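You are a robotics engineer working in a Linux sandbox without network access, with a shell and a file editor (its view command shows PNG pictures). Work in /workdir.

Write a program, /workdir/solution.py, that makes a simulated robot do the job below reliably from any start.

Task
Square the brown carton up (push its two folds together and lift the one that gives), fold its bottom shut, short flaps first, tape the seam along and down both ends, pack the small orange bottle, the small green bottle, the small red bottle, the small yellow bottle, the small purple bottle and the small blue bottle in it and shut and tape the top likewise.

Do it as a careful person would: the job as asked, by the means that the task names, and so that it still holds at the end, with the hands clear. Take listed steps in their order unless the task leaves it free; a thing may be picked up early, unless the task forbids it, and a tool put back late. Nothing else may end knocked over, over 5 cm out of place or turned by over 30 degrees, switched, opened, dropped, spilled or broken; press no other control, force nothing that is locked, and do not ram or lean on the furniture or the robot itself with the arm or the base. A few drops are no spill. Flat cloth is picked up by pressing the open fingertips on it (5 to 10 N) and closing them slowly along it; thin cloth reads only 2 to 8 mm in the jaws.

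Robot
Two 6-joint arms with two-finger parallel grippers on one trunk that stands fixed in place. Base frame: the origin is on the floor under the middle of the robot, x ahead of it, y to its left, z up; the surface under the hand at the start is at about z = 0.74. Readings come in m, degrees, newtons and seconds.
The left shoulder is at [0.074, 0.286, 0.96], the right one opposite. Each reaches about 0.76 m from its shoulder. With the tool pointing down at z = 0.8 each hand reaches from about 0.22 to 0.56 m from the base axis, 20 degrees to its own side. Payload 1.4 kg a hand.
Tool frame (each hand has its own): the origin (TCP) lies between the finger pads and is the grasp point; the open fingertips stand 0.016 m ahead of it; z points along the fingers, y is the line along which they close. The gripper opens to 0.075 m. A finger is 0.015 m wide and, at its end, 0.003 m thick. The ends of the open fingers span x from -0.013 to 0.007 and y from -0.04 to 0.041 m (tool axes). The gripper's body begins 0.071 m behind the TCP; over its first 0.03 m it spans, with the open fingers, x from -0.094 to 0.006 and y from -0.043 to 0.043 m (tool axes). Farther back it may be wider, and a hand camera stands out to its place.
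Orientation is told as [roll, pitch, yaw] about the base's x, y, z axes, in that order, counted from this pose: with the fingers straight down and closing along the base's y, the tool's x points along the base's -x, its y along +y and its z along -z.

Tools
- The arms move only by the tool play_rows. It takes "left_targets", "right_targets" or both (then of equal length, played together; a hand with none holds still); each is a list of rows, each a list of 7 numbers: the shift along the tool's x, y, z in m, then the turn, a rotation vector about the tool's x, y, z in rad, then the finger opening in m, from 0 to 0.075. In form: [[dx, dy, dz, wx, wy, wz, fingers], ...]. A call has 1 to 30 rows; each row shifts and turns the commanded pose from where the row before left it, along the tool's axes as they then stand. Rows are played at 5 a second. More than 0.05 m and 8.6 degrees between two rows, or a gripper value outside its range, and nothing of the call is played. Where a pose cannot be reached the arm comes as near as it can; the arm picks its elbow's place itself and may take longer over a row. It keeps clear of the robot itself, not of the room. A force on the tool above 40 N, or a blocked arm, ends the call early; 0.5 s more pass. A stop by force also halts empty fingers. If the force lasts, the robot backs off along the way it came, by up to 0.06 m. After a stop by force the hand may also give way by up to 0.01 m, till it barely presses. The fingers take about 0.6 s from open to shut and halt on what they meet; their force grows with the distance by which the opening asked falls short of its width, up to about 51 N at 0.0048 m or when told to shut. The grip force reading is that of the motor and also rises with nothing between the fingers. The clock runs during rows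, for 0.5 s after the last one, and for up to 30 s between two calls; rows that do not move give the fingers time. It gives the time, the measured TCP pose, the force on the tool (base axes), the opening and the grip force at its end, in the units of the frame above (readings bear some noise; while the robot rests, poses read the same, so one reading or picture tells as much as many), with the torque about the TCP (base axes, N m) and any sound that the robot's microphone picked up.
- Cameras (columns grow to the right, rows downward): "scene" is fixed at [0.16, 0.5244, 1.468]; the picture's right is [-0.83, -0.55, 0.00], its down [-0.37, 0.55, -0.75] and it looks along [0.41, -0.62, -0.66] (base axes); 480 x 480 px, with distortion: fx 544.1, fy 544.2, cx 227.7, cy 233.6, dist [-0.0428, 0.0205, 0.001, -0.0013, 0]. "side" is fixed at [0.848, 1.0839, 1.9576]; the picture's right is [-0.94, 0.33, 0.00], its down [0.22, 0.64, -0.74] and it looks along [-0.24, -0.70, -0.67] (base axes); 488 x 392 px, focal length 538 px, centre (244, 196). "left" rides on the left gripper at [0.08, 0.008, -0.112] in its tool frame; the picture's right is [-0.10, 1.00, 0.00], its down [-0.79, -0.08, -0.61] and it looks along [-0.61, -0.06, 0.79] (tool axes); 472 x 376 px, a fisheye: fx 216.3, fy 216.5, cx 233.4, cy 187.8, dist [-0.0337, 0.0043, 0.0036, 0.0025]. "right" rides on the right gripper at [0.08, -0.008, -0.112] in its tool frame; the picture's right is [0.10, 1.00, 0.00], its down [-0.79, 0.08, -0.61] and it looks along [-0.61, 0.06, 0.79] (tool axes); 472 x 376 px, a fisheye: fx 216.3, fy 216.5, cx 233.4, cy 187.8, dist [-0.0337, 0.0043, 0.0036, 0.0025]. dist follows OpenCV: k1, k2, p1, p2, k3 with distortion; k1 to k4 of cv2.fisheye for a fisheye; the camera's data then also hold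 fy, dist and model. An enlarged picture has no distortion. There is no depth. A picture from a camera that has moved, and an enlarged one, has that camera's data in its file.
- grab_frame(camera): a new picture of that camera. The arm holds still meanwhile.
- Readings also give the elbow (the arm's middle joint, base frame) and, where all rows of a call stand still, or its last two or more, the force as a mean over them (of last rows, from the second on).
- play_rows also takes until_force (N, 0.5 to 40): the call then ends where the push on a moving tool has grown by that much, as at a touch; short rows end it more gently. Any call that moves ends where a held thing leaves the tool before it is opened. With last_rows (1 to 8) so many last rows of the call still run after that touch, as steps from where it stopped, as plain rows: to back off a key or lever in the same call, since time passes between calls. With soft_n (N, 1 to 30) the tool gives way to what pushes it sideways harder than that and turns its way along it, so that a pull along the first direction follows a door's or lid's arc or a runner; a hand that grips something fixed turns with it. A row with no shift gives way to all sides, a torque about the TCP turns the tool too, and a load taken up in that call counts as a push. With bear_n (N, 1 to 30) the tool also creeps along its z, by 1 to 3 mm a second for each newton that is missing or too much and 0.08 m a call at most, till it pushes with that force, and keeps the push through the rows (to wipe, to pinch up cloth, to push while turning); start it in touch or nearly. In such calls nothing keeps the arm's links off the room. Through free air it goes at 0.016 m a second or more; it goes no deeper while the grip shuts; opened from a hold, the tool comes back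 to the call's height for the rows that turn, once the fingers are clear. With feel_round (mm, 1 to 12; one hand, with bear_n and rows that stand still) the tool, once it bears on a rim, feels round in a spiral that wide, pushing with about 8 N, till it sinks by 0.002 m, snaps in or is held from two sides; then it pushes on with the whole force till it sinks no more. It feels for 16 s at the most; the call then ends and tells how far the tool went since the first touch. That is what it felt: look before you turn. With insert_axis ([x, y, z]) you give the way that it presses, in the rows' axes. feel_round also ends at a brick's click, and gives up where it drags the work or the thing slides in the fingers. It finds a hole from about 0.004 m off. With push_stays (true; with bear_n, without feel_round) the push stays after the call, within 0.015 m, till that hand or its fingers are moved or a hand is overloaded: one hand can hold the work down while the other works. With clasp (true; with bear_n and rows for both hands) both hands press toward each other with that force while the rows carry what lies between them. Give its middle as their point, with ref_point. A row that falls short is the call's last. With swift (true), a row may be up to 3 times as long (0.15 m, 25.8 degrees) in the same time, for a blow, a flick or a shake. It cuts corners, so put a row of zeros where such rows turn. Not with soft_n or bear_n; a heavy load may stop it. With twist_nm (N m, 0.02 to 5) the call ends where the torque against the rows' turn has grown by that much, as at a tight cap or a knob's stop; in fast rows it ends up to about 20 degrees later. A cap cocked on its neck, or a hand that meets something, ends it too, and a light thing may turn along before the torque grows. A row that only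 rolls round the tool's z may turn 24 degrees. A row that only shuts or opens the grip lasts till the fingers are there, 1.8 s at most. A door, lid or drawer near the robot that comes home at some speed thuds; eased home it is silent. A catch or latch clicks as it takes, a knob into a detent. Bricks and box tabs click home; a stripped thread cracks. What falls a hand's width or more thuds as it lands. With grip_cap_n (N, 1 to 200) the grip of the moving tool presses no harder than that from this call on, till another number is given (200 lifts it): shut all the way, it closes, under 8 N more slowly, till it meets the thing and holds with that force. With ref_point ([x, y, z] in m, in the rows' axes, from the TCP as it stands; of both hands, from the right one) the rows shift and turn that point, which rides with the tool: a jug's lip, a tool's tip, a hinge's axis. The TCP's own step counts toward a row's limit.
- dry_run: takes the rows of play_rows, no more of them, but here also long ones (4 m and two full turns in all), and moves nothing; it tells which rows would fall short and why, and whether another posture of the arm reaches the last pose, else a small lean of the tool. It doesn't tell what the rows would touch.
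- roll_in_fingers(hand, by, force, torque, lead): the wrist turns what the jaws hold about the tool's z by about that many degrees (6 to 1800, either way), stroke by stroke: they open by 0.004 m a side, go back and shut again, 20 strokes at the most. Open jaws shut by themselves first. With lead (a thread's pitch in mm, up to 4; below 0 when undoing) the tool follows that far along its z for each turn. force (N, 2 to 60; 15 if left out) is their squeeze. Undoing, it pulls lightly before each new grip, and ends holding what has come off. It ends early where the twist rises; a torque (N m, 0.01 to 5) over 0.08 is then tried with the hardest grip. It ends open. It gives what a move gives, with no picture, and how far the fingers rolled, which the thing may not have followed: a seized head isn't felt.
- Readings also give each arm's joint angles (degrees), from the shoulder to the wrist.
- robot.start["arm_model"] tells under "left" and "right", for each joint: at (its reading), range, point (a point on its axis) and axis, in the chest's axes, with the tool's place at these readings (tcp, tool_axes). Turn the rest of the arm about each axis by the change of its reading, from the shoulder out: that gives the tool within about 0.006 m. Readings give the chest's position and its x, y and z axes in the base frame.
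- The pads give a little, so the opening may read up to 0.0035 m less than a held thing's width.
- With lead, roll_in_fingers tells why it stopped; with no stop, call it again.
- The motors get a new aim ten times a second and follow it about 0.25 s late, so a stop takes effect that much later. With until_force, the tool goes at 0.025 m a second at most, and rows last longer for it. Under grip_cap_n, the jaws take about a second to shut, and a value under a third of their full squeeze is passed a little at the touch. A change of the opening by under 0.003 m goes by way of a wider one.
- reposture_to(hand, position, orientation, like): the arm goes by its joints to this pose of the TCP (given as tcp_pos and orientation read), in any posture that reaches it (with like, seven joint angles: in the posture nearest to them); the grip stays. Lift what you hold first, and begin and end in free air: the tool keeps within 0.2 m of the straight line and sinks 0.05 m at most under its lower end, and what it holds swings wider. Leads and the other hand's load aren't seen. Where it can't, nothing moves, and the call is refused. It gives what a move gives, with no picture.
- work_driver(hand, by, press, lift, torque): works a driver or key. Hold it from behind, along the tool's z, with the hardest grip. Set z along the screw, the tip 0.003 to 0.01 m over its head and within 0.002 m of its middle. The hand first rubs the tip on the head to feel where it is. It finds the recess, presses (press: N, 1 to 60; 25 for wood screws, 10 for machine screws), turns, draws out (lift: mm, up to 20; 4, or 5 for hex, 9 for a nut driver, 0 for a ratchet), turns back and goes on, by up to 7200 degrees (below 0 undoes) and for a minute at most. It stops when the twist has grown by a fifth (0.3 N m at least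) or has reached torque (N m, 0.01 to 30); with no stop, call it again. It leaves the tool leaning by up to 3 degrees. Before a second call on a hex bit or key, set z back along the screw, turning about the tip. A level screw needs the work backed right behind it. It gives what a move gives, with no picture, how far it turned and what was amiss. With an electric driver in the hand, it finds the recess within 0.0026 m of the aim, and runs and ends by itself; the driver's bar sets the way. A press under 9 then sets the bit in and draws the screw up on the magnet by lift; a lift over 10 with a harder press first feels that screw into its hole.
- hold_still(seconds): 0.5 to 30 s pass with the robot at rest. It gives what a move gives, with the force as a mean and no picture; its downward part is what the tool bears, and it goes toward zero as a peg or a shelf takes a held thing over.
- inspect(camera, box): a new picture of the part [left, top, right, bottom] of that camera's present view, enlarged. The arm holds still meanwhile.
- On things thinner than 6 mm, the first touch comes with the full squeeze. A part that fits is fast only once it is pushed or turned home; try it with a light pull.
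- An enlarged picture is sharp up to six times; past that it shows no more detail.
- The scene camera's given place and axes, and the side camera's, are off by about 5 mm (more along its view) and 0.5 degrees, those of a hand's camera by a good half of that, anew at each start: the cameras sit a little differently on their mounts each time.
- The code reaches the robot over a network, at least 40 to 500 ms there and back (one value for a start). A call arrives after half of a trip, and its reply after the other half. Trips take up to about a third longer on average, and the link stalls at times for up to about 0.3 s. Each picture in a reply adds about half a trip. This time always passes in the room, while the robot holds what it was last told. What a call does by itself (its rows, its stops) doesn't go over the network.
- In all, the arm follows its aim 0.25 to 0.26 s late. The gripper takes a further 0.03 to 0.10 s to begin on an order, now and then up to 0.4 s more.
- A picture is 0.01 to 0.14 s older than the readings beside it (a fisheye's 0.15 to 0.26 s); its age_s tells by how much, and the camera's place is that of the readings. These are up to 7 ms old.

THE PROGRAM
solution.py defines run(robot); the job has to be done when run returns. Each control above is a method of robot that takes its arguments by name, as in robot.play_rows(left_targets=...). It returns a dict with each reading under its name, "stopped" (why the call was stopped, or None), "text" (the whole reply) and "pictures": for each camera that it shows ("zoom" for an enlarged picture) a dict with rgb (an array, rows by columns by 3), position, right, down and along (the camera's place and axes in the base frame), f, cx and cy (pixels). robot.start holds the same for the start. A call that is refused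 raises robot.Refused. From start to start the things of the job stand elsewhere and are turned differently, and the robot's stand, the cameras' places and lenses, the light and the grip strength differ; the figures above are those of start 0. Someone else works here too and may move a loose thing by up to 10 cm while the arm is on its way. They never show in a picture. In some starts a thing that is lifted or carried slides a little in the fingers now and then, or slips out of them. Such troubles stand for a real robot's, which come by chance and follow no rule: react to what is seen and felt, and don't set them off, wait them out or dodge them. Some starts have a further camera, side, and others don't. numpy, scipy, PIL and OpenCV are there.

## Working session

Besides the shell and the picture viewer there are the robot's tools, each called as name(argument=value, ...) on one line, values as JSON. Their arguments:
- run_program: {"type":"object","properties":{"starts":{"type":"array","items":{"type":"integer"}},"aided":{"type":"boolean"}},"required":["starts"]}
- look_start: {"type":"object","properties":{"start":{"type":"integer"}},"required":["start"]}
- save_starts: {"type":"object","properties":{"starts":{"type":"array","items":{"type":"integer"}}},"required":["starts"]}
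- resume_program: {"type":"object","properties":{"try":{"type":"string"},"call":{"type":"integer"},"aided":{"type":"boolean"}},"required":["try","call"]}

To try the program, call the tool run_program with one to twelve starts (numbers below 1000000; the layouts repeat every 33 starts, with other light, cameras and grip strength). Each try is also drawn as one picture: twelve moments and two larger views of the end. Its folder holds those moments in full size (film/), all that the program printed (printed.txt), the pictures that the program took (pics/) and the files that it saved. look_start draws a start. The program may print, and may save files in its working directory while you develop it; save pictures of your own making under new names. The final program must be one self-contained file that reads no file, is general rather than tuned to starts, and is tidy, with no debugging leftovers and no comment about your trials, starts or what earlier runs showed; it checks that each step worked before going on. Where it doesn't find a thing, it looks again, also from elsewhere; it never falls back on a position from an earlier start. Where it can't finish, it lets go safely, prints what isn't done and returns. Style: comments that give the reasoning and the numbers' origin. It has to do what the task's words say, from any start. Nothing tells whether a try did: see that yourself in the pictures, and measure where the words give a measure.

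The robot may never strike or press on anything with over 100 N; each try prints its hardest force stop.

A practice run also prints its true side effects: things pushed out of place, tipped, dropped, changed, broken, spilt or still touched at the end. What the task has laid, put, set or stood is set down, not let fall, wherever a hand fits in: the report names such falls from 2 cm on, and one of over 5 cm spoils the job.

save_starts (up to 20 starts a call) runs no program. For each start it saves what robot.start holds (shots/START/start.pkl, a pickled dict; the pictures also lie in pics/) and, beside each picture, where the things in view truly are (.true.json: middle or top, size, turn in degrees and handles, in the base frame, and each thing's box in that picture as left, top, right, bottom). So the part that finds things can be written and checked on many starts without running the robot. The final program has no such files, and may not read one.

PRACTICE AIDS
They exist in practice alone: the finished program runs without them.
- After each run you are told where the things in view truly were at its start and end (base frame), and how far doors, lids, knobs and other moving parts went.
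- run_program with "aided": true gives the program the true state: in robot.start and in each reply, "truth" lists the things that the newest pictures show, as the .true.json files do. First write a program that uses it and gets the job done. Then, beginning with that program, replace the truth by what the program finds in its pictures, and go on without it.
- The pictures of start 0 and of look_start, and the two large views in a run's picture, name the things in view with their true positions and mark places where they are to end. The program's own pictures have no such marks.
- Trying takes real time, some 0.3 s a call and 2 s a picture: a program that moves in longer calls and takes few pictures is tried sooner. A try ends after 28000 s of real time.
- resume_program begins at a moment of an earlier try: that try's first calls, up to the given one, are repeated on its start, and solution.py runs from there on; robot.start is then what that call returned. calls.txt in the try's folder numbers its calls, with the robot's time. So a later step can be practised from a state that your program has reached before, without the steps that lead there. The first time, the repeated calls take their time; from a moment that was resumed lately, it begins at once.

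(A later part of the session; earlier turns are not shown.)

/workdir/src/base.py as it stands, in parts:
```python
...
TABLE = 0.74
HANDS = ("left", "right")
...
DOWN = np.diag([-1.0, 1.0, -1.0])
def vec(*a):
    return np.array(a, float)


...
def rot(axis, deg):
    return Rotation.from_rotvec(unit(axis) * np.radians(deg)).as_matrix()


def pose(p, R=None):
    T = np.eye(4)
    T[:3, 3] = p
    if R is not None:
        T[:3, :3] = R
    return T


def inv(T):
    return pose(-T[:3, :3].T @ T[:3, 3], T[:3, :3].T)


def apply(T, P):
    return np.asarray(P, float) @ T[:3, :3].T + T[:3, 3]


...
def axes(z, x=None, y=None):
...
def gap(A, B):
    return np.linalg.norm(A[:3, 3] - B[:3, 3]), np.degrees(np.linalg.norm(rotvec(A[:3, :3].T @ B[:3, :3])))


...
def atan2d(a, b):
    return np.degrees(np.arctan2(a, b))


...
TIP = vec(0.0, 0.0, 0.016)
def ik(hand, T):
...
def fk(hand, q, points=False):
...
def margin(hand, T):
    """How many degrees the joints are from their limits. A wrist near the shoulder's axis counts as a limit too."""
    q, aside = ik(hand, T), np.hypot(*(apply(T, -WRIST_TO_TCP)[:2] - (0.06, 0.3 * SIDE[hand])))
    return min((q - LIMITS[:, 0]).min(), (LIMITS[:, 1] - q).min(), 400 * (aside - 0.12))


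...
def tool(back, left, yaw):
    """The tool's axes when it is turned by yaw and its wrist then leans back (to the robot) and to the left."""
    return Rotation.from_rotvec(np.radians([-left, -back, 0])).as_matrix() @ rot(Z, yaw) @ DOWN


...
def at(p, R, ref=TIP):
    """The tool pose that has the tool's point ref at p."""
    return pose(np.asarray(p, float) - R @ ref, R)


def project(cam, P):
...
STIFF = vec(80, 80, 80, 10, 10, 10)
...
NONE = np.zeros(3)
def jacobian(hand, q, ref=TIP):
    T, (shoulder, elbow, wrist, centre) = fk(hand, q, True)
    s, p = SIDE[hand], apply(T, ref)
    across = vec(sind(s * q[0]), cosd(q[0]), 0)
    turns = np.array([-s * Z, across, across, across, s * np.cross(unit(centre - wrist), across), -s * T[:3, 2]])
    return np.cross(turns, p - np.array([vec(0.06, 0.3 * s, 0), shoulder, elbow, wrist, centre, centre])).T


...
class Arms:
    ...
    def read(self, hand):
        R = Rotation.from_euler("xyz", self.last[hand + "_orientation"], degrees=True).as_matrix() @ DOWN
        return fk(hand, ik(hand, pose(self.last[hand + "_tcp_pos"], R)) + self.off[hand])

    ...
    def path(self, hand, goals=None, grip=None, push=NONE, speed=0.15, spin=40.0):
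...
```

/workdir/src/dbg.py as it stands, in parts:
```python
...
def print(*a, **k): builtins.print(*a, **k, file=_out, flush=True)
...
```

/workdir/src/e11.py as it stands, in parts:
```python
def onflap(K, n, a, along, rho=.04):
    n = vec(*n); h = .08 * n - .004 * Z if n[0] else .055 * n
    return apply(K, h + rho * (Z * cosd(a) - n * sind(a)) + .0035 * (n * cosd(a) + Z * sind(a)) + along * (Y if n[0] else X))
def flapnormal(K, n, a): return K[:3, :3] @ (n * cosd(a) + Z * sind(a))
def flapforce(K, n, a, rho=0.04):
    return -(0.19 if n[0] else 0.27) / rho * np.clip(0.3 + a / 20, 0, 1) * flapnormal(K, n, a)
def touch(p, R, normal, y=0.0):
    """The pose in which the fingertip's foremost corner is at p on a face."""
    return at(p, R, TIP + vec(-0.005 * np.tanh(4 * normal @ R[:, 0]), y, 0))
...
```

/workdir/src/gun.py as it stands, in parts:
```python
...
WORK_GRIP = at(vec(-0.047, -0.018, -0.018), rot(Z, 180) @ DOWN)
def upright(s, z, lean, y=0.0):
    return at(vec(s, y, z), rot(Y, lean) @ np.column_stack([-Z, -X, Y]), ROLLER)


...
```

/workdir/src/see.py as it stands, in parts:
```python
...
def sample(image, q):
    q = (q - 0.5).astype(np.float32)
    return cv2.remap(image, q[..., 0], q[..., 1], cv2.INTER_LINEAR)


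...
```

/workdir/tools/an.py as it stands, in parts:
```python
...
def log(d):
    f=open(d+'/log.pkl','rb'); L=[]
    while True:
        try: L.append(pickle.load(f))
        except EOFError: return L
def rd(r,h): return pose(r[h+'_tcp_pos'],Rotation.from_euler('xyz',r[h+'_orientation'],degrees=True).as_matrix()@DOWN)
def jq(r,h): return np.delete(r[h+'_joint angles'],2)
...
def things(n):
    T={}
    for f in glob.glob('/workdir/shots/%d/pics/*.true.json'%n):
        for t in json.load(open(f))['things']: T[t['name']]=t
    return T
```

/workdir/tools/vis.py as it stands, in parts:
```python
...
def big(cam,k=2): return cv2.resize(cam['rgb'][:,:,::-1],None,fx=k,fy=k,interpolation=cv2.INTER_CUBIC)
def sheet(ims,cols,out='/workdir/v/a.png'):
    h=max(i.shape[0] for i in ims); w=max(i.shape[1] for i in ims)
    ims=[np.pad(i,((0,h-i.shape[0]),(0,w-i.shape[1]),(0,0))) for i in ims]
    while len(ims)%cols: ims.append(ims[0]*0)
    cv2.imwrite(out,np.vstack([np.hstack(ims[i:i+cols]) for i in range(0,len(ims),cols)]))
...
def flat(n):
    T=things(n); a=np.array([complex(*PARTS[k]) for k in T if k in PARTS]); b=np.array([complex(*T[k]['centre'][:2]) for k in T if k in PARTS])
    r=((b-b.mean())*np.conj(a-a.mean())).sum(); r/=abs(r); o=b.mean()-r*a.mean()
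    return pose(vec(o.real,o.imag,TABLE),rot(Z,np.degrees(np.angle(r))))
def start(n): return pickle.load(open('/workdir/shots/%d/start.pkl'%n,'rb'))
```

View /workdir/v/lay.png

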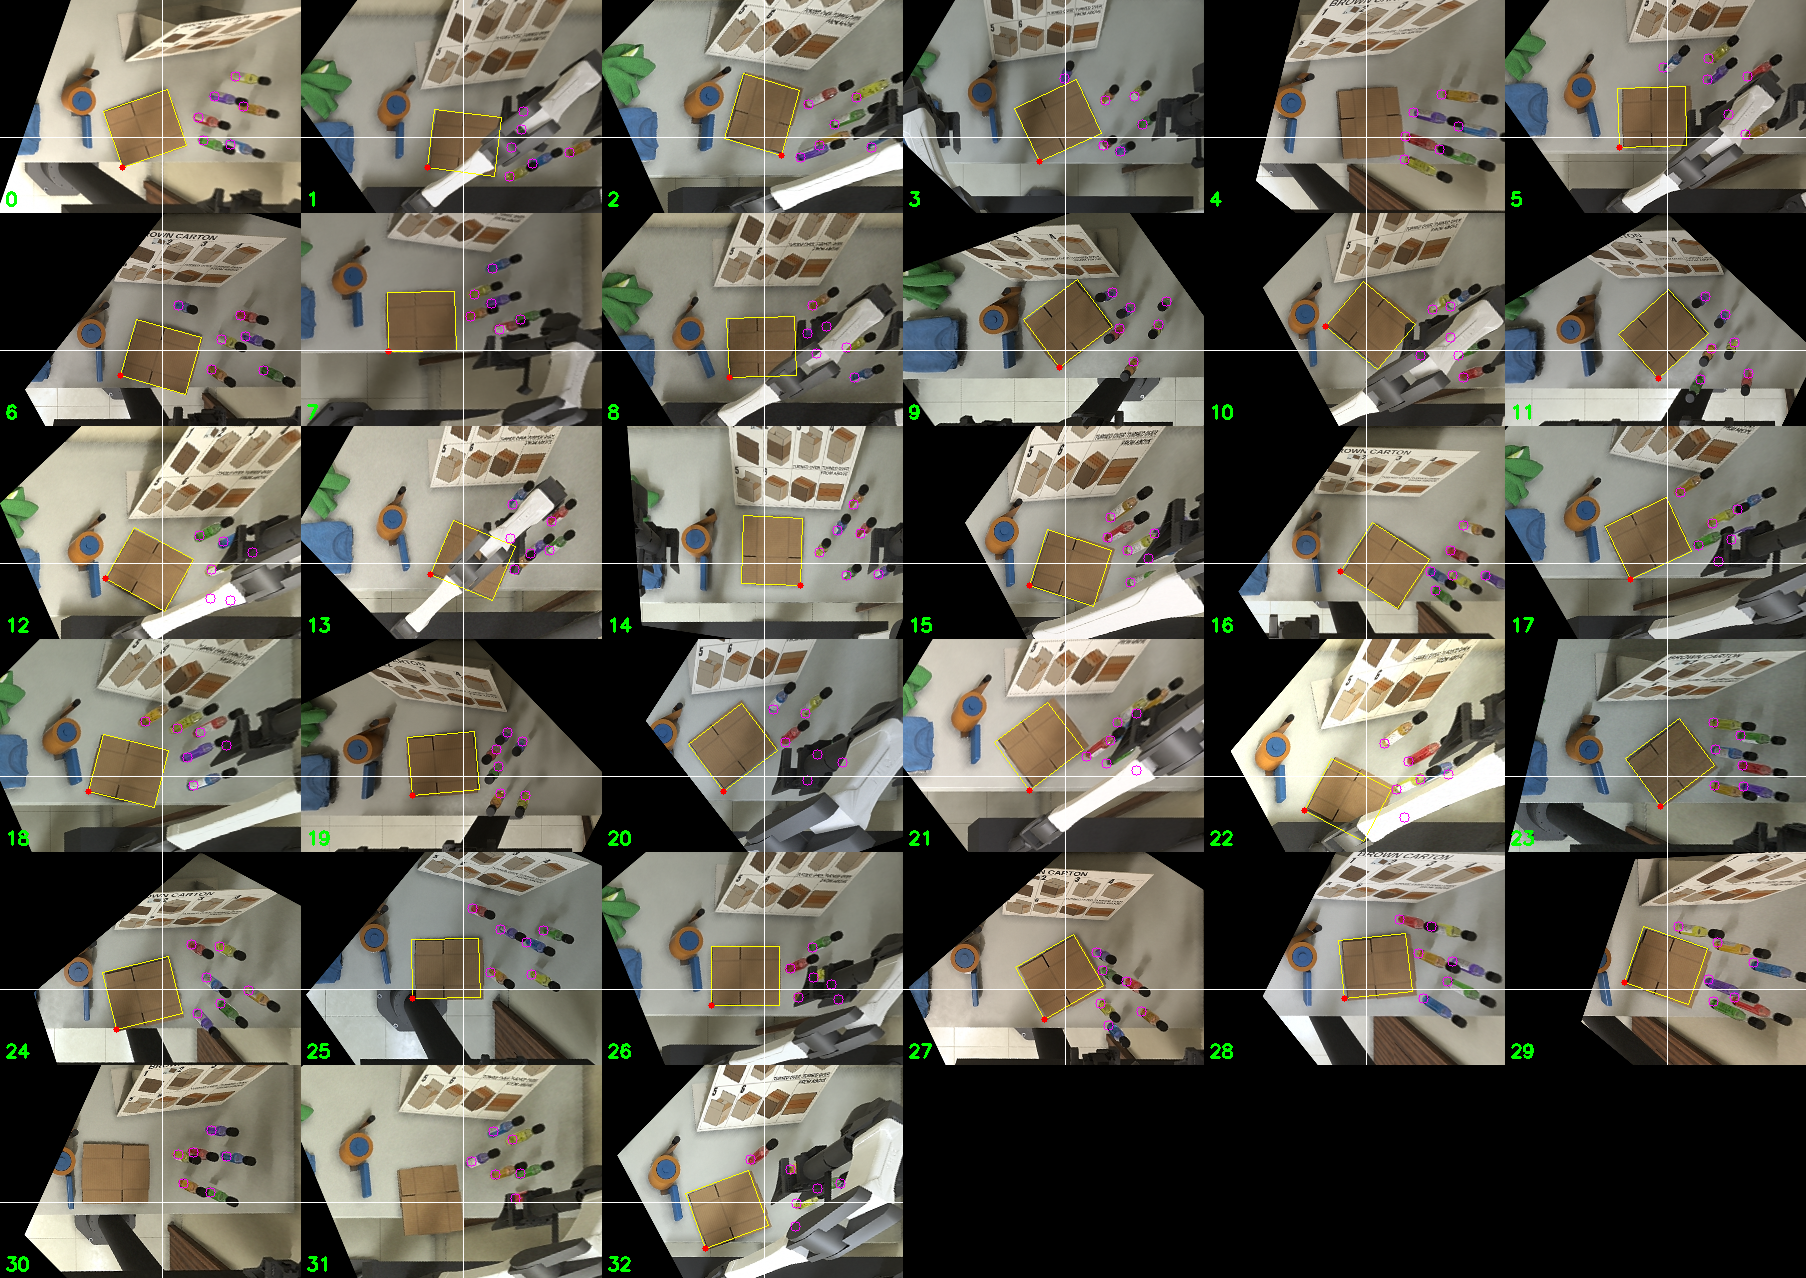

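```bash
cd /workdir/tools; cat > b.py <<'E'
from an import *
rows=[]
for d in sorted(glob.glob('../runs/0*')):
    if not os.path.exists(d+'/log.pkl') or '024_' in d or '021_' in d: continue
    try: L=log(d)
    except Exception as e: continue
    for i,l in enumerate(L):
        if l['name']!='play_rows' or not l.get('arms'): continue
        r=l['reply']
        for h in HANDS:
            if h+'_targets' not in l['args'] or len(l['args'][h+'_targets'])==30: continue
            C=l['arms']['cmd'][h]; T=rd(r,h); g=gap(C,T); e=ik(h,C)-jq(r,h)
            rows.append((str(r['stopped'])[:40],os.path.basename(d)[:11],l.get('n',i),h[0],round(g[0],3),round(g[1]),e.round().astype(int),r[h+'_ft_force'],len(l['args'][h+'_targets'])))
for r in rows:
    if 'block' in r[0]: print(*r)
ok=[r for r in rows if r[0]=='None']
print()
for r in sorted(ok,key=lambda r:-r[4])[:8]: print(*r[1:])
for k in range(6):
    print(k); 
    for r in sorted(ok,key=lambda r:-abs(r[6][k]))[:2]: print(*r[1:])
E
python3 b.py; python3 - <<'E'
from an import *
L=log('../runs/042_start26')
for l in L[-4:-1]:
    print(l['n'],l['name'],l['reply']['time_s'],[ (len(v),np.array(v).sum(0)[:6].round(3)) for k,v in l['args'].items() if 'targets' in k]); print(l['reply']['text'][-900:] if l['reply'].get('stopped') else l['reply'].get('left_tcp_pos'))
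E
```

```text
037_start26 178 l 0.241 16 [ 17  29  31 -43   7  -6] [-0.4, 0.2, -3.8] 27
033_start26 169 r 0.118 19 [-1  8  5  6  3 -2] [-4.5, -2.0, 22.9] 3
022_start26 36 r 0.116 19 [0 6 3 9 5 1] [-3.5, -4.3, 12.5] 3
033_start26 168 r 0.115 19 [ 0  7  5  7  3 -2] [-2.4, -1.8, 21.6] 5
011_start38 12 r 0.108 21 [ -5   1  -5 -16  11  -7] [-25.3, 0.5, 8.1] 2
036_start26 166 r 0.107 19 [0 6 4 8 2 0] [-0.9, -0.5, 19.0] 8
011_start71 12 r 0.105 19 [  6  -2  -2  -3 -17   4] [1.1, -20.1, -0.8] 3
019_start26 25 l 0.105 21 [ 0  4  2 15 -4  2] [-1.1, 1.1, 16.4] 4
0
037_start26 178 l 0.241 16 [ 17  29  31 -43   7  -6] [-0.4, 0.2, -3.8] 27
011_start10 9 r 0.079 15 [  6   1  -1  -5 -13   3] [-0.5, -18.4, 4.0] 3
1
037_start26 178 l 0.241 16 [ 17  29  31 -43   7  -6] [-0.4, 0.2, -3.8] 27
028_start26 2 r 0.101 15 [ 1  8  4  3  4 -1] [2.7, -1.4, 27.0] 8
2
037_start26 178 l 0.241 16 [ 17  29  31 -43   7  -6] [-0.4, 0.2, -3.8] 27
036_start26 166 l 0.042 4 [ 1 -2 -6  4  1  1] [0.9, 0.5, -0.1] 8
3
037_start26 178 l 0.241 16 [ 17  29  31 -43   7  -6] [-0.4, 0.2, -3.8] 27
011_start38 12 r 0.108 21 [ -5   1  -5 -16  11  -7] [-25.3, 0.5, 8.1] 2
4
011_start10 12 r 0.102 19 [  6  -2  -2  -3 -17   4] [0.5, -19.6, 0.8] 3
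011_start71 9 l 0.085 17 [  6   1   1  -2 -17   4] [0.7, 18.9, 4.0] 3
5
040_start26 225 l 0.022 13 [ 1  1 -1  4 -5  8] [5.5, 1.1, -2.8] 7
011_start38 12 r 0.108 21 [ -5   1  -5 -16  11  -7] [-25.3, 0.5, 8.1] 2
264 play_rows 456.2 [(1, array([ 0.017, -0.008, -0.007,  0.014,  0.039, -0.019]))]
[0.2257, 0.0153, 1.056]
265 play_rows 457.8 [(4, array([-0.017,  0.042,  0.004, -0.117, -0.033,  0.151])), (4, array([ 0.013,  0.017,  0.001, -0.058,  0.055,  0.025]))]
[0.2365, 0.0196, 1.0508]
266 play_rows 460.1 [(5, array([-0.014,  0.005, -0.003, -0.009,  0.002, -0.001])), (5, array([0., 0., 0., 0., 0., 0.]))]
4, 1.0465]
left_orientation: [86.7, -76.1, -158.0]
left_ft_force: [0.1, -0.6, -3.6]
left_moment: [-0.05, -0.01, -0.03]
left_grip_width: 0.0218
left_grip_force: 55.7
left_joint angles: [48.2, -40.1, 0.0, 159.8, -28.8, 67.0, -14.2]
left_elbow: [-0.04, 0.412, 1.162]
right_tcp_pos: [0.4532, 0.0643, 0.9464]
right_orientation: [0.1, -35.5, 72.3]
right_ft_force: [-1.1, -0.8, 4.8]
right_moment: [0.0, 0.01, 0.02]
right_grip_width: 0.0
right_grip_force: 42.9
right_joint angles: [39.2, 41.3, 0.0, 59.6, 48.3, 71.4, -27.9]
right_elbow: [0.2112, -0.177, 1.1581]
left joints allow a turn about the tool's z of: [100.0, -130.0]
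right joints allow a turn about the tool's z of: [150.0, -90.0]
chest position: [0.0, 0.0001, 0.9601]
chest axes: [[1.0, 0.0, 0.0001], [0.0, 1.0, 0.0], [-0.0001, 0.0, 1.0]]
stops so far: 2
stopped in row 5 (left hand): the arm was blocked; the commanded pose is now the measured one
```

```bash
cd /workdir/tools; cat > b.py <<'E'
from an import *
rows=[]
for d in sorted(glob.glob('../runs/0*')):
    if not os.path.exists(d+'/log.pkl') or '024_' in d or '021_' in d: continue
    try: L=log(d)
    except Exception as e: continue
    prev=None
    for i,l in enumerate(L):
        if l['name']!='play_rows' or not l.get('arms'): continue
        r=l['reply']
        for h in HANDS:
            if prev is None or h+'_targets' not in l['args'] or len(l['args'][h+'_targets'])>=27: continue
            C=l['arms']['cmd'][h]; T=rd(r,h); T0=rd(prev['reply'],h); a=np.array(l['args'][h+'_targets'])
            C0=C.copy()
            for x in a[::-1]: C0=C0@inv(pose(x[:3],Rotation.from_rotvec(x[3:6]).as_matrix()))
            dc=C[:3,3]-C0[:3,3]; g0=C0[:3,3]-T0[:3,3]
            b='blocked' in str(r['stopped']) and h in r['stopped']
            rows.append((b,os.path.basename(d)[:11],l.get('n',i),h[0],'gap0',round(np.linalg.norm(g0),3),round(gap(C0,T0)[1]),'gap1',round(gap(C,T0 if b else T)[0],3),round(gap(C,T0 if b else T)[1]),'dcmd',round(np.linalg.norm(dc),3),'act',round((T[:3,3]-T0[:3,3])@dc/(np.linalg.norm(dc)+1e-9),3),'rows',len(a),'dt',round(r['time_s']-prev['reply']['time_s'],1),'F',round(np.linalg.norm((prev['reply'] if b else r)[h+'_ft_force'])),str(r['stopped'])[:18]))
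for r in rows:
    if r[0]: print(*r[1:])
print()
for r in sorted([r for r in rows if not r[0]],key=lambda r:-r[8])[:26]: print(*r[1:])
E
python3 b.py
```

```text
(no output)
```

```bash
cd /workdir/tools; python3 - <<'E'
s=open('b.py').read()
s=s.replace("str(r['stopped'])[:18]))\n","str(r['stopped'])[:18]))\n        prev=l\n")
open('b.py','w').write(s)
E
python3 b.py
```

```text
022_start26 37 r gap0 0.116 19 gap1 0.127 22 dcmd 0.017 act 0.001 rows 2 dt 1.6 F 14 stopped in row 2 (
042_start26 266 l gap0 0.074 17 gap1 0.087 17 dcmd 0.015 act -0.002 rows 5 dt 2.3 F 6 stopped in row 5 (

033_start26 172 l gap0 0.024 4 gap1 0.261 58 dcmd 0.464 act 0.216 rows 26 dt 3.9 F 3 stopped in row 12 
033_start26 169 r gap0 0.115 19 gap1 0.118 19 dcmd 0.01 act 0.004 rows 3 dt 1.3 F 23 None
022_start26 36 r gap0 0.093 15 gap1 0.116 19 dcmd 0.024 act 0.02 rows 3 dt 1.4 F 14 None
033_start26 168 r gap0 0.053 8 gap1 0.115 19 dcmd 0.068 act 0.006 rows 5 dt 2.2 F 22 None
042_start26 266 r gap0 0.103 19 gap1 0.109 20 dcmd 0.0 act 0.0 rows 5 dt 2.3 F 5 stopped in row 5 (
011_start38 12 r gap0 0.095 18 gap1 0.108 21 dcmd 0.018 act 0.002 rows 2 dt 1.0 F 27 None
036_start26 166 r gap0 0.052 9 gap1 0.107 19 dcmd 0.059 act 0.004 rows 8 dt 1.3 F 19 None
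011_start71 12 r gap0 0.079 15 gap1 0.105 19 dcmd 0.059 act 0.018 rows 3 dt 2.7 F 20 None
019_start26 25 l gap0 0.093 19 gap1 0.105 21 dcmd 0.013 act 0.001 rows 4 dt 1.5 F 16 None
019_start26 26 l gap0 0.105 21 gap1 0.104 21 dcmd 0.003 act 0.0 rows 3 dt 1.4 F 15 None
019_start26 27 l gap0 0.104 21 gap1 0.103 21 dcmd 0.003 act 0.001 rows 4 dt 1.5 F 17 None
042_start26 265 r gap0 0.092 15 gap1 0.103 19 dcmd 0.021 act 0.002 rows 4 dt 1.6 F 18 None
011_start10 12 r gap0 0.079 15 gap1 0.102 19 dcmd 0.059 act 0.021 rows 3 dt 2.2 F 20 None
011_start71 20 r gap0 0.08 14 gap1 0.102 18 dcmd 0.053 act 0.019 rows 3 dt 2.7 F 19 None
019_start26 28 l gap0 0.103 21 gap1 0.102 21 dcmd 0.002 act 0.002 rows 4 dt 1.5 F 18 None
019_start26 29 l gap0 0.102 21 gap1 0.101 21 dcmd 0.002 act -0.0 rows 4 dt 1.5 F 20 None
019_start26 30 l gap0 0.101 21 gap1 0.101 20 dcmd 0.001 act 0.001 rows 4 dt 1.5 F 18 None
028_start26 2 r gap0 0.01 2 gap1 0.101 15 dcmd 0.132 act 0.037 rows 8 dt 2.4 F 27 None
011_start10 20 r gap0 0.08 14 gap1 0.1 18 dcmd 0.053 act 0.021 rows 3 dt 2.2 F 19 None
011_start10 28 r gap0 0.079 14 gap1 0.099 18 dcmd 0.053 act 0.022 rows 3 dt 2.2 F 20 None
011_start71 28 r gap0 0.079 14 gap1 0.099 18 dcmd 0.053 act 0.021 rows 3 dt 2.7 F 20 None
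015_start10 8 r gap0 0.095 11 gap1 0.098 11 dcmd 0.007 act 0.0 rows 2 dt 1.3 F 21 None
011_start10 36 r gap0 0.071 14 gap1 0.096 18 dcmd 0.053 act 0.015 rows 3 dt 2.2 F 17 None
011_start38 11 r gap0 0.087 15 gap1 0.095 18 dcmd 0.022 act 0.003 rows 3 dt 1.2 F 20 None
015_start10 3 r gap0 0.017 1 gap1 0.095 11 dcmd 0.086 act 0.005 rows 5 dt 1.8 F 22 None
028_start26 36 l gap0 0.031 6 gap1 0.094 20 dcmd 0.116 act 0.02 rows 12 dt 3.3 F 22 None
```

```bash
cd /workdir/tools; cat opt.py | head -60; python3 - <<'E'
from vis import *
T=things(26)
for k,v in T.items():
    if 'flap' not in k and 'wall' not in k: print(k,{a:b for a,b in v.items() if a not in('name',)})
names=set()
for n in range(33): names|=set(things(n))
print([n for n in names if 'carton' not in n])
ims=[]
for n,c in ((26,'right'),(0,'right'),(3,'right')):
    ims.append(big(start(n)['pictures'][c],1.3))
sheet(ims,3)
E
```

```text
from an import *
TAB=(pose(vec(.7,0,.64)),vec(.5,1,.1)); PLATE=(pose(vec(0,0,.88)),vec(.16,.45,.035))
def lying(F,a,back=0):
    S=[]; e=vec(cosd(a),0,sind(a)); A=vec(-.08,0,.0035); B=vec(.08,0,.0035); R=rot(Y,-a)
    S.append((F@pose(vec(0,0,.002)),vec(.08,.118,.002)))
    for p,s in ((A,1),(B,-1)): S.append((F@pose(p+.055*e+s*.002*R[:,2],R),vec(.055,.114,.002)))
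    m=vec(0,0,.0055)+.11*e
    S.append((F@pose(m+.0275*Y),vec(.08,.0905,.002)))
    R=rot(X,-back); S.append((F@pose(m-.063*Y-.0275*R[:,1],R),vec(.0765,.0275,.002)))
    return S
def standing(K,short=(0,0),long=(0,0)):
    """K: origin mid of the top rim, x along the seam"""
    S=[(K@pose(vec(0,0,-.1)),vec(.0835,.0585,.097))]
    for s,a in zip((-1,1),short): R=rot(Y,-s*a); S.append((K@pose(vec(s*.08,0,-.004)+R@vec(s*.002,0,.0275),R),vec(.002,.0515,.0275)))
    for s,a in zip((-1,1),long): R=rot(X,s*a); S.append((K@pose(vec(0,s*.055,0)+R@vec(0,s*.002,.0275),R),vec(.0765,.002,.0275)))
    return S
def notip(b,r=.009): k=(b[1]>r)|(np.arange(len(b[1]))<6); return b[0][k],b[1][k]
def measure(frames):
    """frames: (TL,wl,TR,wr,solids[,extra balls of left]) -> worst joint margin, arm gap, thing gap"""
    out={}
    def put(k,v,i): 
        if v<out.get(k,(1e9,))[0]: out[k]=(round(float(v),1),i)
    for i,f in enumerate(frames):
        B={}
        for h,T,w in (('left',f[0],f[1]),('right',f[2],f[3])):
            if T is None: continue
            B[h]=body(h,T,w); put(h[0]+'j',margin(h,T),i); put(h[0]+'c',1000*room(notip(B[h]),f[4]+[TAB,PLATE]),i)
        if len(B)==2: put('aa',1000*apart(B['left'],B['right']),i)
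        if len(f)>5:
            if 'right' in B: put('ag',1000*room(B['right'],f[5]),i)
    return out
def score(m):
    v=np.array([x[0]/{'j':12,'c':12,'a':25,'g':15}[k[1]] for k,x in m.items()]); return -np.log(np.exp(-3*np.clip(v,-50,9)).sum())/3
def search(f,x0,sig,n=400,seed=0,extra=lambda x:0):
    rng=np.random.default_rng(seed); x=np.array(x0,float); sig=np.array(sig,float); best=score(measure(f(x)))+extra(x)
    for i in range(n):
        y=x+sig*rng.normal(size=len(x))*(rng.random(len(x))<.4)*rng.choice([1,.4,.15]); s=score(measure(f(y)))+extra(y)
        if s>best: x,best=y,s
    print(x.round(3),round(best,2),measure(f(x)),flush=True); return x
def ff(h,T,f):
    q=ik(h,T); return fk(h,q+np.degrees(jacobian(h,q).T@f/STIFF))
def onflap(K, n, a, along, rho=.04):
    n = vec(*n); h = .08 * n - .004 * Z if n[0] else .055 * n
    return apply(K, h + rho * (Z * cosd(a) - n * sind(a)) + .005 * (n * cosd(a) + Z * sind(a)) + along * (Y if n[0] else X))
def flapforce(K, n, a, rho=0.04):
    n = vec(*n); return -(0.15 if n[0] else 0.23) / rho * np.clip(a / 15, 0, 1) * K[:3, :3] @ (n * cosd(a) + Z * sind(a))
def level(f): return f * vec(1, 1, 0)
def pushed(TL,wl,fl,TR,wr,fr,S): return [(TL,wl,TR,wr,S),(ff('left',TL,fl),wl,ff('right',TR,fr),wr,[])]
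brown carton {'centre': [0.453, 0.131, 0.742], 'size': [0.16, 0.125, 0.004], 'yaw': -90.0, 'tilt': 0, 'foot_top_z': [0.74, 0.743]}
small orange bottle {'centre': [0.37, -0.137, 0.793], 'size': [0.042, 0.042, 0.107], 'yaw': -54.0, 'tilt': 0, 'foot_top_z': [0.74, 0.847], 'box': [115, 153, 149, 197]}
brown carton inside {'top': [0.397, 0.131, 0.798], 'size': [0.148, 0.098], 'yaw': -90.0}
small green bottle {'centre': [0.567, -0.192, 0.793], 'size': [0.042, 0.042, 0.107], 'yaw': -57.0, 'tilt': 0, 'foot_top_z': [0.74, 0.847]}
small red bottle {'centre': [0.482, -0.103, 0.793], 'size': [0.042, 0.042, 0.107], 'yaw': -4.0, 'tilt': 0, 'foot_top_z': [0.74, 0.847]}
small yellow bottle {'centre': [0.449, -0.196, 0.793], 'size': [0.042, 0.042, 0.107], 'yaw': 25.0, 'tilt': 0, 'foot_top_z': [0.74, 0.847], 'box': [109, 188, 139, 229]}
small purple bottle {'centre': [0.359, -0.297, 0.793], 'size': [0.042, 0.042, 0.107], 'yaw': -174.0, 'tilt': 0, 'foot_top_z': [0.74, 0.847], 'box': [60, 162, 93, 201]}
small blue bottle {'centre': [0.421, -0.268, 0.793], 'size': [0.042, 0.042, 0.107], 'yaw': 178.0, 'tilt': 0, 'foot_top_z': [0.74, 0.847], 'box': [80, 181, 113, 223]}
['small orange bottle', 'folded white t-shirt', 'folded blue t-shirt', 'small red bottle', 'small yellow bottle', 'small blue bottle', 'small purple bottle', 'blue tape gun', 'small green bottle']
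```

View /workdir/v/a.png

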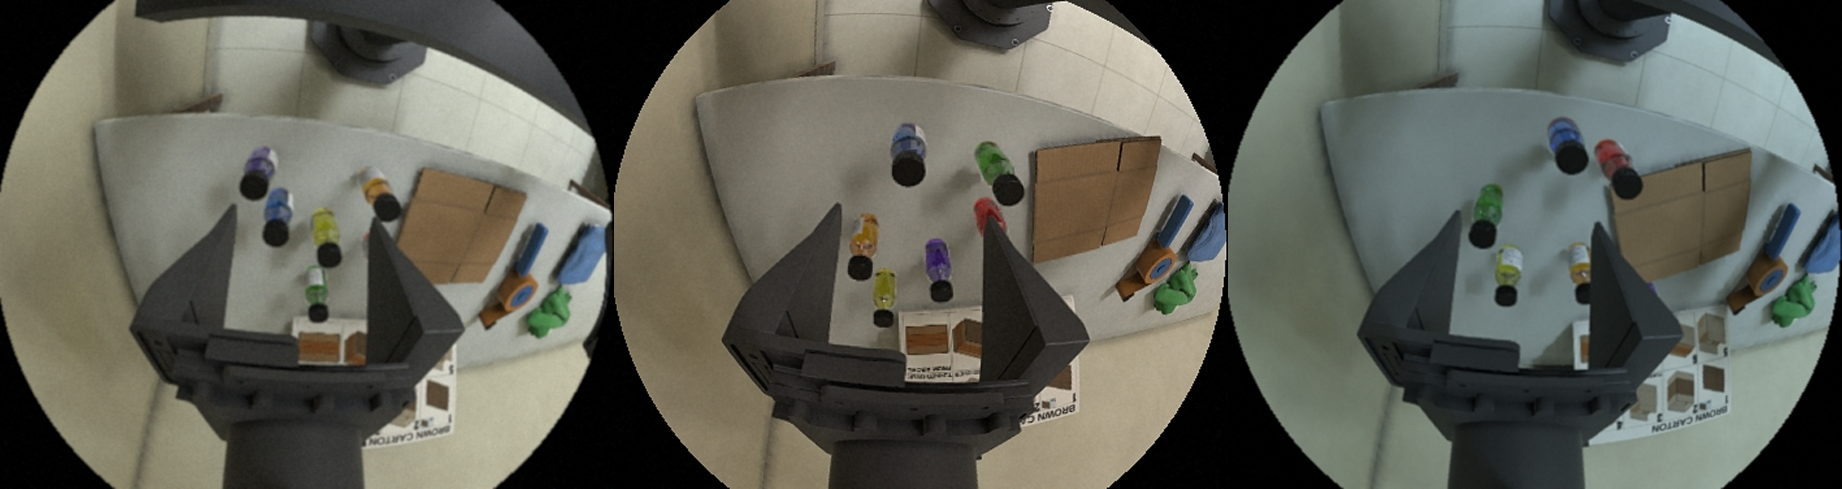

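```bash
cd /workdir/tools; cat > a.py <<'E'
from vis import *
def plan(cam,img,z,xs,ys):
    P=np.stack(np.meshgrid(xs,ys,[z],indexing='ij'),-1)[:,:,0]; q=project(cam,P); return sample(img,q)
for n in range(33):
    T=things(n); s=start(n); F=flat(n); c=apply(F,vec(.055,0,0))
    xs=np.arange(.17,.5,.002); ys=np.arange(-.4,.5,.005); E=[]
    for k in ('scene','right','left'):
        cam=s['pictures'][k]; im=plan(cam,np.log(cam['rgb'].astype(np.float32)+3),TABLE,xs,ys)
        d=np.abs(im[3:]-im[:-3]).mean(2).clip(0,.15).mean(1); E.append(xs[d.argmax()]+.003)
    B=np.array([t['centre'][:2] for k,t in T.items() if 'bottle' in k]); r=np.hypot(*(B-(.06,-.3)).T)
    g=T.get('blue tape gun',{}); t=T.get('folded blue t-shirt',{})
    print(n,np.round(E,3),'carton',c[:2].round(2),round(atan2d(F[1,0],F[0,0])),'gun',g.get('centre',[0,0])[:2],g.get('yaw'),'shirt',t.get('centre',[0,0])[:2],'nb',len(B),'y',B[:,1].min(),'r',np.sort(r)[[0,-2,-1]].round(2),'cam',np.round(s['pictures']['scene']['position'],2))
E
python3 a.py; python3 - <<'E'
from vis import *
for lean in (0,10,20,30,40,50,60,70,80):
    ok=[r for r in np.arange(.1,.8,.01) if min(margin('right',at(vec(.06+r,-.3,z),tool(lean,0,0))) for z in (.83,.85))>5]
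    ok2=[r for r in np.arange(.1,.8,.01) if min(margin('right',at(vec(.06+r,-.3,z),tool(lean,0,0))) for z in (.83,.96))>5]
    ok3=[r for r in np.arange(.1,.8,.01) if min(margin('right',at(vec(.06+r,-.3,z),tool(lean,0,0))) for z in (.83,1.04))>5]
    print(lean,*[np.round([o[0],o[-1]],2) if o else None for o in (ok,ok2,ok3)])
E
```

```text
0 [0.301 0.271 0.287] carton [0.44 0.07] -71 gun [0, 0] None shirt [0, 0] nb 6 y -0.324 r [0.32 0.51 0.58] cam [0.16 0.52 1.47]
1 [0.195 0.195 0.177] carton [ 0.38 -0.01] -97 gun [0, 0] None shirt [0, 0] nb 6 y -0.424 r [0.22 0.38 0.45] cam [0.69 0.32 1.55]
2 [0.261 0.241 0.241] carton [0.49 0.01] -16 gun [0, 0] None shirt [0, 0] nb 6 y -0.426 r [0.3  0.49 0.51] cam [0.43 0.56 1.47]
3 [0.309 0.293 0.269] carton [0.47 0.03] -65 gun [0.522, 0.313] 7.0 shirt [0.445, 0.615] nb 6 y -0.307 r [0.3  0.51 0.65] cam [0.72 0.6  1.54]
4 [0.289 0.297 0.275] carton [0.46 0.  ] -176 gun [0, 0] None shirt [0, 0] nb 6 y -0.366 r [0.29 0.45 0.51] cam [-0.01  0.93  1.6 ]
5 [0.345 0.345 0.355] carton [0.48 0.06] -89 gun [0, 0] None shirt [0, 0] nb 6 y -0.321 r [0.35 0.67 0.69] cam [0.33 0.52 1.52]
6 [0.241 0.241 0.237] carton [0.37 0.01] -106 gun [0, 0] None shirt [0, 0] nb 6 y -0.403 r [0.28 0.48 0.57] cam [0.2  0.92 1.5 ]
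7 [0.397 0.401 0.405] carton [0.52 0.17] -89 gun [0, 0] None shirt [0, 0] nb 6 y -0.229 r [0.45 0.62 0.69] cam [0.36 0.68 1.86]
8 [0.209 0.173 0.473] carton [0.41 0.01] -88 gun [0, 0] None shirt [0, 0] nb 6 y -0.358 r [0.24 0.44 0.53] cam [0.72 0.34 1.54]
9 [0.295 0.297 0.289] carton [ 0.51 -0.01] -53 gun [0, 0] None shirt [0, 0] nb 6 y -0.404 r [0.3  0.55 0.58] cam [0.26 0.38 1.58]
10 [0.245 0.233 0.249] carton [ 0.5  -0.02] -130 gun [0.479, 0.251] 4.0 shirt [0, 0] nb 6 y -0.386 r [0.25 0.51 0.52] cam [0.6  0.58 1.38]
11 [0.243 0.233 0.237] carton [0.47 0.02] -48 gun [0, 0] None shirt [0, 0] nb 6 y -0.325 r [0.25 0.49 0.57] cam [0.29 0.43 1.59]
12 [0.207 0.189 0.201] carton [0.38 0.05] -119 gun [0, 0] None shirt [0, 0] nb 6 y -0.36 r [0.19 0.43 0.48] cam [0.71 0.81 1.55]
13 [0.291 0.181 0.299] carton [ 0.41 -0.04] -113 gun [0, 0] None shirt [0, 0] nb 6 y -0.35 r [0.33 0.51 0.58] cam [0.47 0.37 1.54]
14 [0.243 0.411 0.253] carton [ 0.45 -0.03] -2 gun [0.443, 0.252] -1.0 shirt [0.395, 0.515] nb 6 y -0.455 r [0.3  0.47 0.58] cam [0.69 0.41 1.52]
15 [0.257 0.257 0.243] carton [ 0.38 -0.02] -108 gun [0, 0] None shirt [0, 0] nb 6 y -0.357 r [0.27 0.46 0.54] cam [0.82 0.39 1.44]
16 [0.173 0.361 0.249] carton [ 0.39 -0.07] -123 gun [0.459, 0.237] 7.0 shirt [0.395, 0.515] nb 6 y -0.475 r [0.23 0.39 0.5 ] cam [0.13 0.42 1.57]
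17 [0.359 0.181 0.329] carton [0.5  0.08] -65 gun [0, 0] None shirt [0, 0] nb 6 y -0.278 r [0.36 0.56 0.67] cam [0.29 0.45 1.54]
18 [0.293 0.291 0.287] carton [0.42 0.13] -104 gun [0, 0] None shirt [0, 0] nb 6 y -0.257 r [0.35 0.58 0.67] cam [0.44 0.69 1.33]
19 [0.245 0.241 0.173] carton [0.45 0.08] -85 gun [0, 0] None shirt [0, 0] nb 6 y -0.246 r [0.27 0.48 0.53] cam [0.38 0.53 1.53]
20 [0.299 0.467 0.293] carton [0.52 0.13] -53 gun [0, 0] None shirt [0, 0] nb 6 y -0.311 r [0.35 0.61 0.66] cam [0.79 0.51 1.55]
21 [0.351 0.183 0.357] carton [0.52 0.11] -53 gun [0, 0] None shirt [0, 0] nb 6 y -0.285 r [0.37 0.56 0.59] cam [0.27 0.67 1.39]
22 [0.207 0.219 0.175] carton [0.31 0.07] -119 gun [0, 0] None shirt [0, 0] nb 6 y -0.326 r [0.23 0.42 0.53] cam [0.7  0.38 1.5 ]
23 [0.293 0.175 0.299] carton [ 0.46 -0.01] -53 gun [0, 0] None shirt [0, 0] nb 6 y -0.305 r [0.3  0.5  0.57] cam [0.31 0.65 1.41]
24 [0.251 0.249 0.173] carton [0.38 0.08] -76 gun [0, 0] None shirt [0, 0] nb 6 y -0.342 r [0.29 0.52 0.55] cam [0.06 0.89 1.51]
25 [0.297 0.347 0.173] carton [0.48 0.07] -89 gun [0, 0] None shirt [0, 0] nb 6 y -0.321 r [0.4  0.6  0.71] cam [0.35 0.63 1.89]
26 [0.307 0.173 0.173] carton [0.45 0.08] -90 gun [0, 0] None shirt [0, 0] nb 6 y -0.297 r [0.3  0.47 0.52] cam [0.43 0.49 1.52]
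27 [0.255 0.251 0.251] carton [0.45 0.02] -60 gun [0, 0] None shirt [0, 0] nb 6 y -0.305 r [0.23 0.44 0.52] cam [0.06 0.89 1.66]
28 [0.297 0.301 0.173] carton [ 0.49 -0.04] -84 gun [0, 0] None shirt [0, 0] nb 6 y -0.343 r [0.31 0.59 0.64] cam [0.25 0.91 1.6 ]
29 [0.185 0.297 0.291] carton [0.5 0. ] -109 gun [0.515, 0.308] 10.0 shirt [0.445, 0.615] nb 6 y -0.344 r [0.31 0.54 0.65] cam [0.01 0.38 1.65]
30 [0.349 0.329 0.181] carton [0.51 0.19] 89 gun [0, 0] None shirt [0, 0] nb 6 y -0.254 r [0.39 0.58 0.64] cam [0.01 0.63 1.81]
31 [0.243 0.347 0.175] carton [0.41 0.13] -175 gun [0, 0] None shirt [0, 0] nb 6 y -0.228 r [0.37 0.6  0.65] cam [0.29 0.57 1.44]
32 [0.253 0.173 0.235] carton [0.37 0.15] -70 gun [0, 0] None shirt [0, 0] nb 6 y -0.303 r [0.3  0.51 0.62] cam [0.71 1.05 2.06]
0 [0.1  0.46] [0.1  0.36] None
10 [0.13 0.51] [0.13 0.44] None
20 [0.16 0.56] [0.16 0.51] [0.16 0.43]
30 [0.19 0.6 ] [0.19 0.56] [0.19 0.51]
40 [0.22 0.65] [0.22 0.61] [0.22 0.56]
50 [0.28 0.69] [0.28 0.66] [0.28 0.62]
60 [0.33 0.73] [0.33 0.7 ] [0.33 0.67]
70 [0.36 0.76] [0.36 0.74] [0.36 0.71]
80 [0.48 0.77] [0.48 0.77] [0.48 0.75]
```

```bash
cd /workdir/tools; cat > a.py <<'E'
from vis import *
exec(open('../src/gun.py').read()); exec(open('../src/e11.py').read().split('def shut')[0])
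def ff(h,T,f,ref=TIP):
    q=ik(h,T); return fk(h,q+np.degrees(jacobian(h,q,ref).T@f/STIFF))
def keys(K):
    W=K[:3,:3]@rot(Z,160); u,v=K[:3,0],K[:3,1]; RL=rot(X,28)@axes(-Z,x=-Y); o={}
    o['Lg']=[('left',K@at(vec(-.082,-.004,.016),RL)@pose(d*Z),NONE) for d in (0,-.06)]
    o['R1']=[('right',touch(onflap(K,X,a,.026,.038),W@tool(58-a/8,-22+a/20,108),flapnormal(K,X,a),-.0385),flapforce(K,X,a)) for a in (0,30,60,92)]
    o['L2']=[('left',at(onflap(K,-X,a,-.005,.043)+.0375*u,K[:3,:3]@RL),flapforce(K,-X,a)) for a in (0,30,60,92)]
    o['R3']=[('right',touch(onflap(K,Y,a,0,.04)+d*v,W@tool(0,-52,-40),flapnormal(K,Y,a)),flapforce(K,Y,a)) for a,d in ((0,.04),(0,0),(45,0),(90,0))]
    o['L4']=[('left',touch(onflap(K,-Y,a,-.012)-d*v,K[:3,:3]@rot(X,55)@axes(-Z,x=-Y),flapnormal(K,-Y,a)),flapforce(K,-Y,a)) for a,d in ((0,.04),(0,0),(45,0),(90,0))]
    Q=K@pose(NONE,rot(Z,180)); e=Q[:3,0]
    o['Rh']=[('right',Q@at(vec(.06,-.02,z),rot(Z,55)@rot(Y,-36)@DOWN,TIP+vec(.004,-.037,0)),NONE) for z in (0,.045)]
    U=lambda s,z,l:Q@upright(s,z,l)@WORK_GRIP
    o['Tn']=[('left',U(s,z,l),NONE) for s,z,l in ((-.125,-.055,-10),(-.0955,-.055,-10),(-.0955,.02,-10))]
    o['Tf']=[('left',U(s,z,l),NONE) for s,z,l in ((.08,.016,52),(.0955,-.055,52),(.16,-.06,40))]
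    return o
for z in (.921,.872):
  for yaw in (-160,-150,-140,-130):
    for x,y in ((.38,.09),(.41,.09),(.41,.03),(.41,-.02),(.45,.03),(.49,.03),(.49,-.02)):
        o=keys(pose(vec(x,y,z),rot(Z,yaw)))
        print(z,yaw,x,y,' '.join('%s %3.0f'%(k,min(min(margin(h,T),margin(h,ff(h,T,f))) for h,T,f in v)) for k,v in o.items()))
E
python3 a.py
```

```text
0.921 -160 0.38 0.09 Lg  21 R1  40 L2  30 R3  33 L4  36 Rh  36 Tn  10 Tf  13
0.921 -160 0.41 0.09 Lg  17 R1  44 L2  27 R3  36 L4  36 Rh  29 Tn  14 Tf  14
0.921 -160 0.41 0.03 Lg  18 R1  31 L2  28 R3  36 L4  42 Rh  36 Tn  21 Tf  20
0.921 -160 0.41 -0.02 Lg  16 R1  21 L2  26 R3  28 L4  48 Rh  37 Tn  29 Tf  25
0.921 -160 0.45 0.03 Lg   6 R1  34 L2  20 R3  30 L4  41 Rh  28 Tn  25 Tf  -4
0.921 -160 0.49 0.03 Lg -68 R1  38 L2  -8 R3  18 L4  41 Rh -24 Tn  30 Tf -169
0.921 -160 0.49 -0.02 Lg -102 R1  29 L2 -50 R3   9 L4  45 Rh  20 Tn  37 Tf -160
0.921 -150 0.38 0.09 Lg  27 R1  33 L2  34 R3  31 L4  39 Rh  30 Tn  16 Tf  19
0.921 -150 0.41 0.09 Lg  24 R1  35 L2  32 R3  23 L4  43 Rh  17 Tn  18 Tf  20
0.921 -150 0.41 0.03 Lg  25 R1  22 L2  33 R3  15 L4  43 Rh  29 Tn  26 Tf  26
0.921 -150 0.41 -0.02 Lg  24 R1  14 L2  31 R3   6 L4  45 Rh  30 Tn  35 Tf  32
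0.921 -150 0.45 0.03 Lg  18 R1  26 L2  27 R3  -7 L4  51 Rh  17 Tn  30 Tf  26
0.921 -150 0.49 0.03 Lg -17 R1  32 L2  17 R3 -101 L4  50 Rh -58 Tn  35 Tf  15
0.921 -150 0.49 -0.02 Lg -50 R1  24 L2 -17 R3 -107 L4  55 Rh -14 Tn  42 Tf  14
0.921 -140 0.38 0.09 Lg  31 R1  25 L2  38 R3   1 L4  27 Rh  20 Tn  21 Tf  25
0.921 -140 0.41 0.09 Lg  29 R1  28 L2  37 R3 -59 L4  36 Rh -19 Tn  23 Tf  26
0.921 -140 0.41 0.03 Lg  30 R1  17 L2  37 R3 -44 L4  36 Rh  20 Tn  33 Tf  33
0.921 -140 0.41 -0.02 Lg  29 R1  10 L2  35 R3 -42 L4  40 Rh  22 Tn  42 Tf  39
0.921 -140 0.45 0.03 Lg  25 R1  23 L2  32 R3 -140 L4  43 Rh -20 Tn  37 Tf  34
0.921 -140 0.49 0.03 Lg  16 R1  29 L2  24 R3 -244 L4  51 Rh -97 Tn  42 Tf  34
0.921 -140 0.49 -0.02 Lg  -4 R1  23 L2  15 R3 -241 L4  54 Rh -52 Tn  43 Tf  39
0.921 -130 0.38 0.09 Lg  34 R1  22 L2  41 R3 -122 L4  18 Rh  -6 Tn  27 Tf  31
0.921 -130 0.41 0.09 Lg  33 R1  25 L2  40 R3 -197 L4  29 Rh -55 Tn  29 Tf  32
0.921 -130 0.41 0.03 Lg  34 R1  17 L2  39 R3 -169 L4  33 Rh   7 Tn  41 Tf  33
0.921 -130 0.41 -0.02 Lg  32 R1  12 L2  37 R3 -157 L4  38 Rh  11 Tn  43 Tf  33
0.921 -130 0.45 0.03 Lg  30 R1  22 L2  36 R3 -274 L4  39 Rh -59 Tn  42 Tf  37
0.921 -130 0.49 0.03 Lg  24 R1  19 L2  29 R3 -386 L4  46 Rh -139 Tn  43 Tf  42
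0.921 -130 0.49 -0.02 Lg  20 R1  14 L2  24 R3 -373 L4  51 Rh -93 Tn  45 Tf  42
0.872 -160 0.38 0.09 Lg  32 R1  40 L2  41 R3  33 L4  36 Rh  48 Tn   2 Tf  13
0.872 -160 0.41 0.09 Lg  29 R1  42 L2  38 R3  36 L4  36 Rh  43 Tn   5 Tf  14
0.872 -160 0.41 0.03 Lg  30 R1  27 L2  39 R3  36 L4  42 Rh  47 Tn  13 Tf  20
0.872 -160 0.41 -0.02 Lg  29 R1  16 L2  37 R3  35 L4  45 Rh  48 Tn  22 Tf  25
0.872 -160 0.45 0.03 Lg  23 R1  30 L2  32 R3  36 L4  41 Rh  40 Tn  18 Tf  16
0.872 -160 0.49 0.03 Lg -11 R1  35 L2  23 R3  29 L4  41 Rh  22 Tn  24 Tf -83
0.872 -160 0.49 -0.02 Lg -45 R1  25 L2   4 R3  20 L4  45 Rh  34 Tn  28 Tf -91
0.872 -150 0.38 0.09 Lg  38 R1  29 L2  45 R3  36 L4  30 Rh  42 Tn   7 Tf  19
0.872 -150 0.41 0.09 Lg  35 R1  31 L2  43 R3  33 L4  35 Rh  36 Tn  10 Tf  20
0.872 -150 0.41 0.03 Lg  36 R1  18 L2  44 R3  25 L4  34 Rh  40 Tn  20 Tf  26
0.872 -150 0.41 -0.02 Lg  36 R1   8 L2  42 R3  16 L4  37 Rh  41 Tn  28 Tf  32
0.872 -150 0.45 0.03 Lg  31 R1  23 L2  38 R3  11 L4  43 Rh  32 Tn  24 Tf  26
0.872 -150 0.49 0.03 Lg  22 R1  28 L2  31 R3 -71 L4  50 Rh  -8 Tn  28 Tf  24
0.872 -150 0.49 -0.02 Lg  11 R1  20 L2  25 R3 -76 L4  54 Rh  24 Tn  30 Tf  23
0.872 -140 0.38 0.09 Lg  42 R1  22 L2  49 R3  14 L4  22 Rh  34 Tn  13 Tf  25
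0.872 -140 0.41 0.09 Lg  40 R1  25 L2  47 R3 -29 L4  27 Rh  25 Tn  16 Tf  26
0.872 -140 0.41 0.03 Lg  41 R1  13 L2  47 R3 -14 L4  28 Rh  32 Tn  27 Tf  30
0.872 -140 0.41 -0.02 Lg  41 R1   5 L2  46 R3 -16 L4  32 Rh  33 Tn  29 Tf  30
0.872 -140 0.45 0.03 Lg  37 R1  19 L2  43 R3 -110 L4  35 Rh  21 Tn  28 Tf  34
0.872 -140 0.49 0.03 Lg  31 R1  26 L2  37 R3 -214 L4  44 Rh -46 Tn  29 Tf  34
0.872 -140 0.49 -0.02 Lg  28 R1  20 L2  33 R3 -212 L4  47 Rh   1 Tn  32 Tf  39
0.872 -130 0.38 0.09 Lg  46 R1  18 L2  52 R3 -92 L4  17 Rh  24 Tn  21 Tf  20
0.872 -130 0.41 0.09 Lg  44 R1  22 L2  51 R3 -166 L4  21 Rh  -5 Tn  23 Tf  24
0.872 -130 0.41 0.03 Lg  45 R1  12 L2  50 R3 -140 L4  24 Rh  22 Tn  29 Tf  23
0.872 -130 0.41 -0.02 Lg  44 R1   6 L2  48 R3 -128 L4  30 Rh  24 Tn  32 Tf  23
0.872 -130 0.45 0.03 Lg  41 R1  20 L2  46 R3 -245 L4  31 Rh  -8 Tn  30 Tf  28
0.872 -130 0.49 0.03 Lg  36 R1  19 L2  41 R3 -356 L4  39 Rh -88 Tn  31 Tf  34
0.872 -130 0.49 -0.02 Lg  34 R1  14 L2  37 R3 -344 L4  43 Rh -42 Tn  35 Tf  34
```

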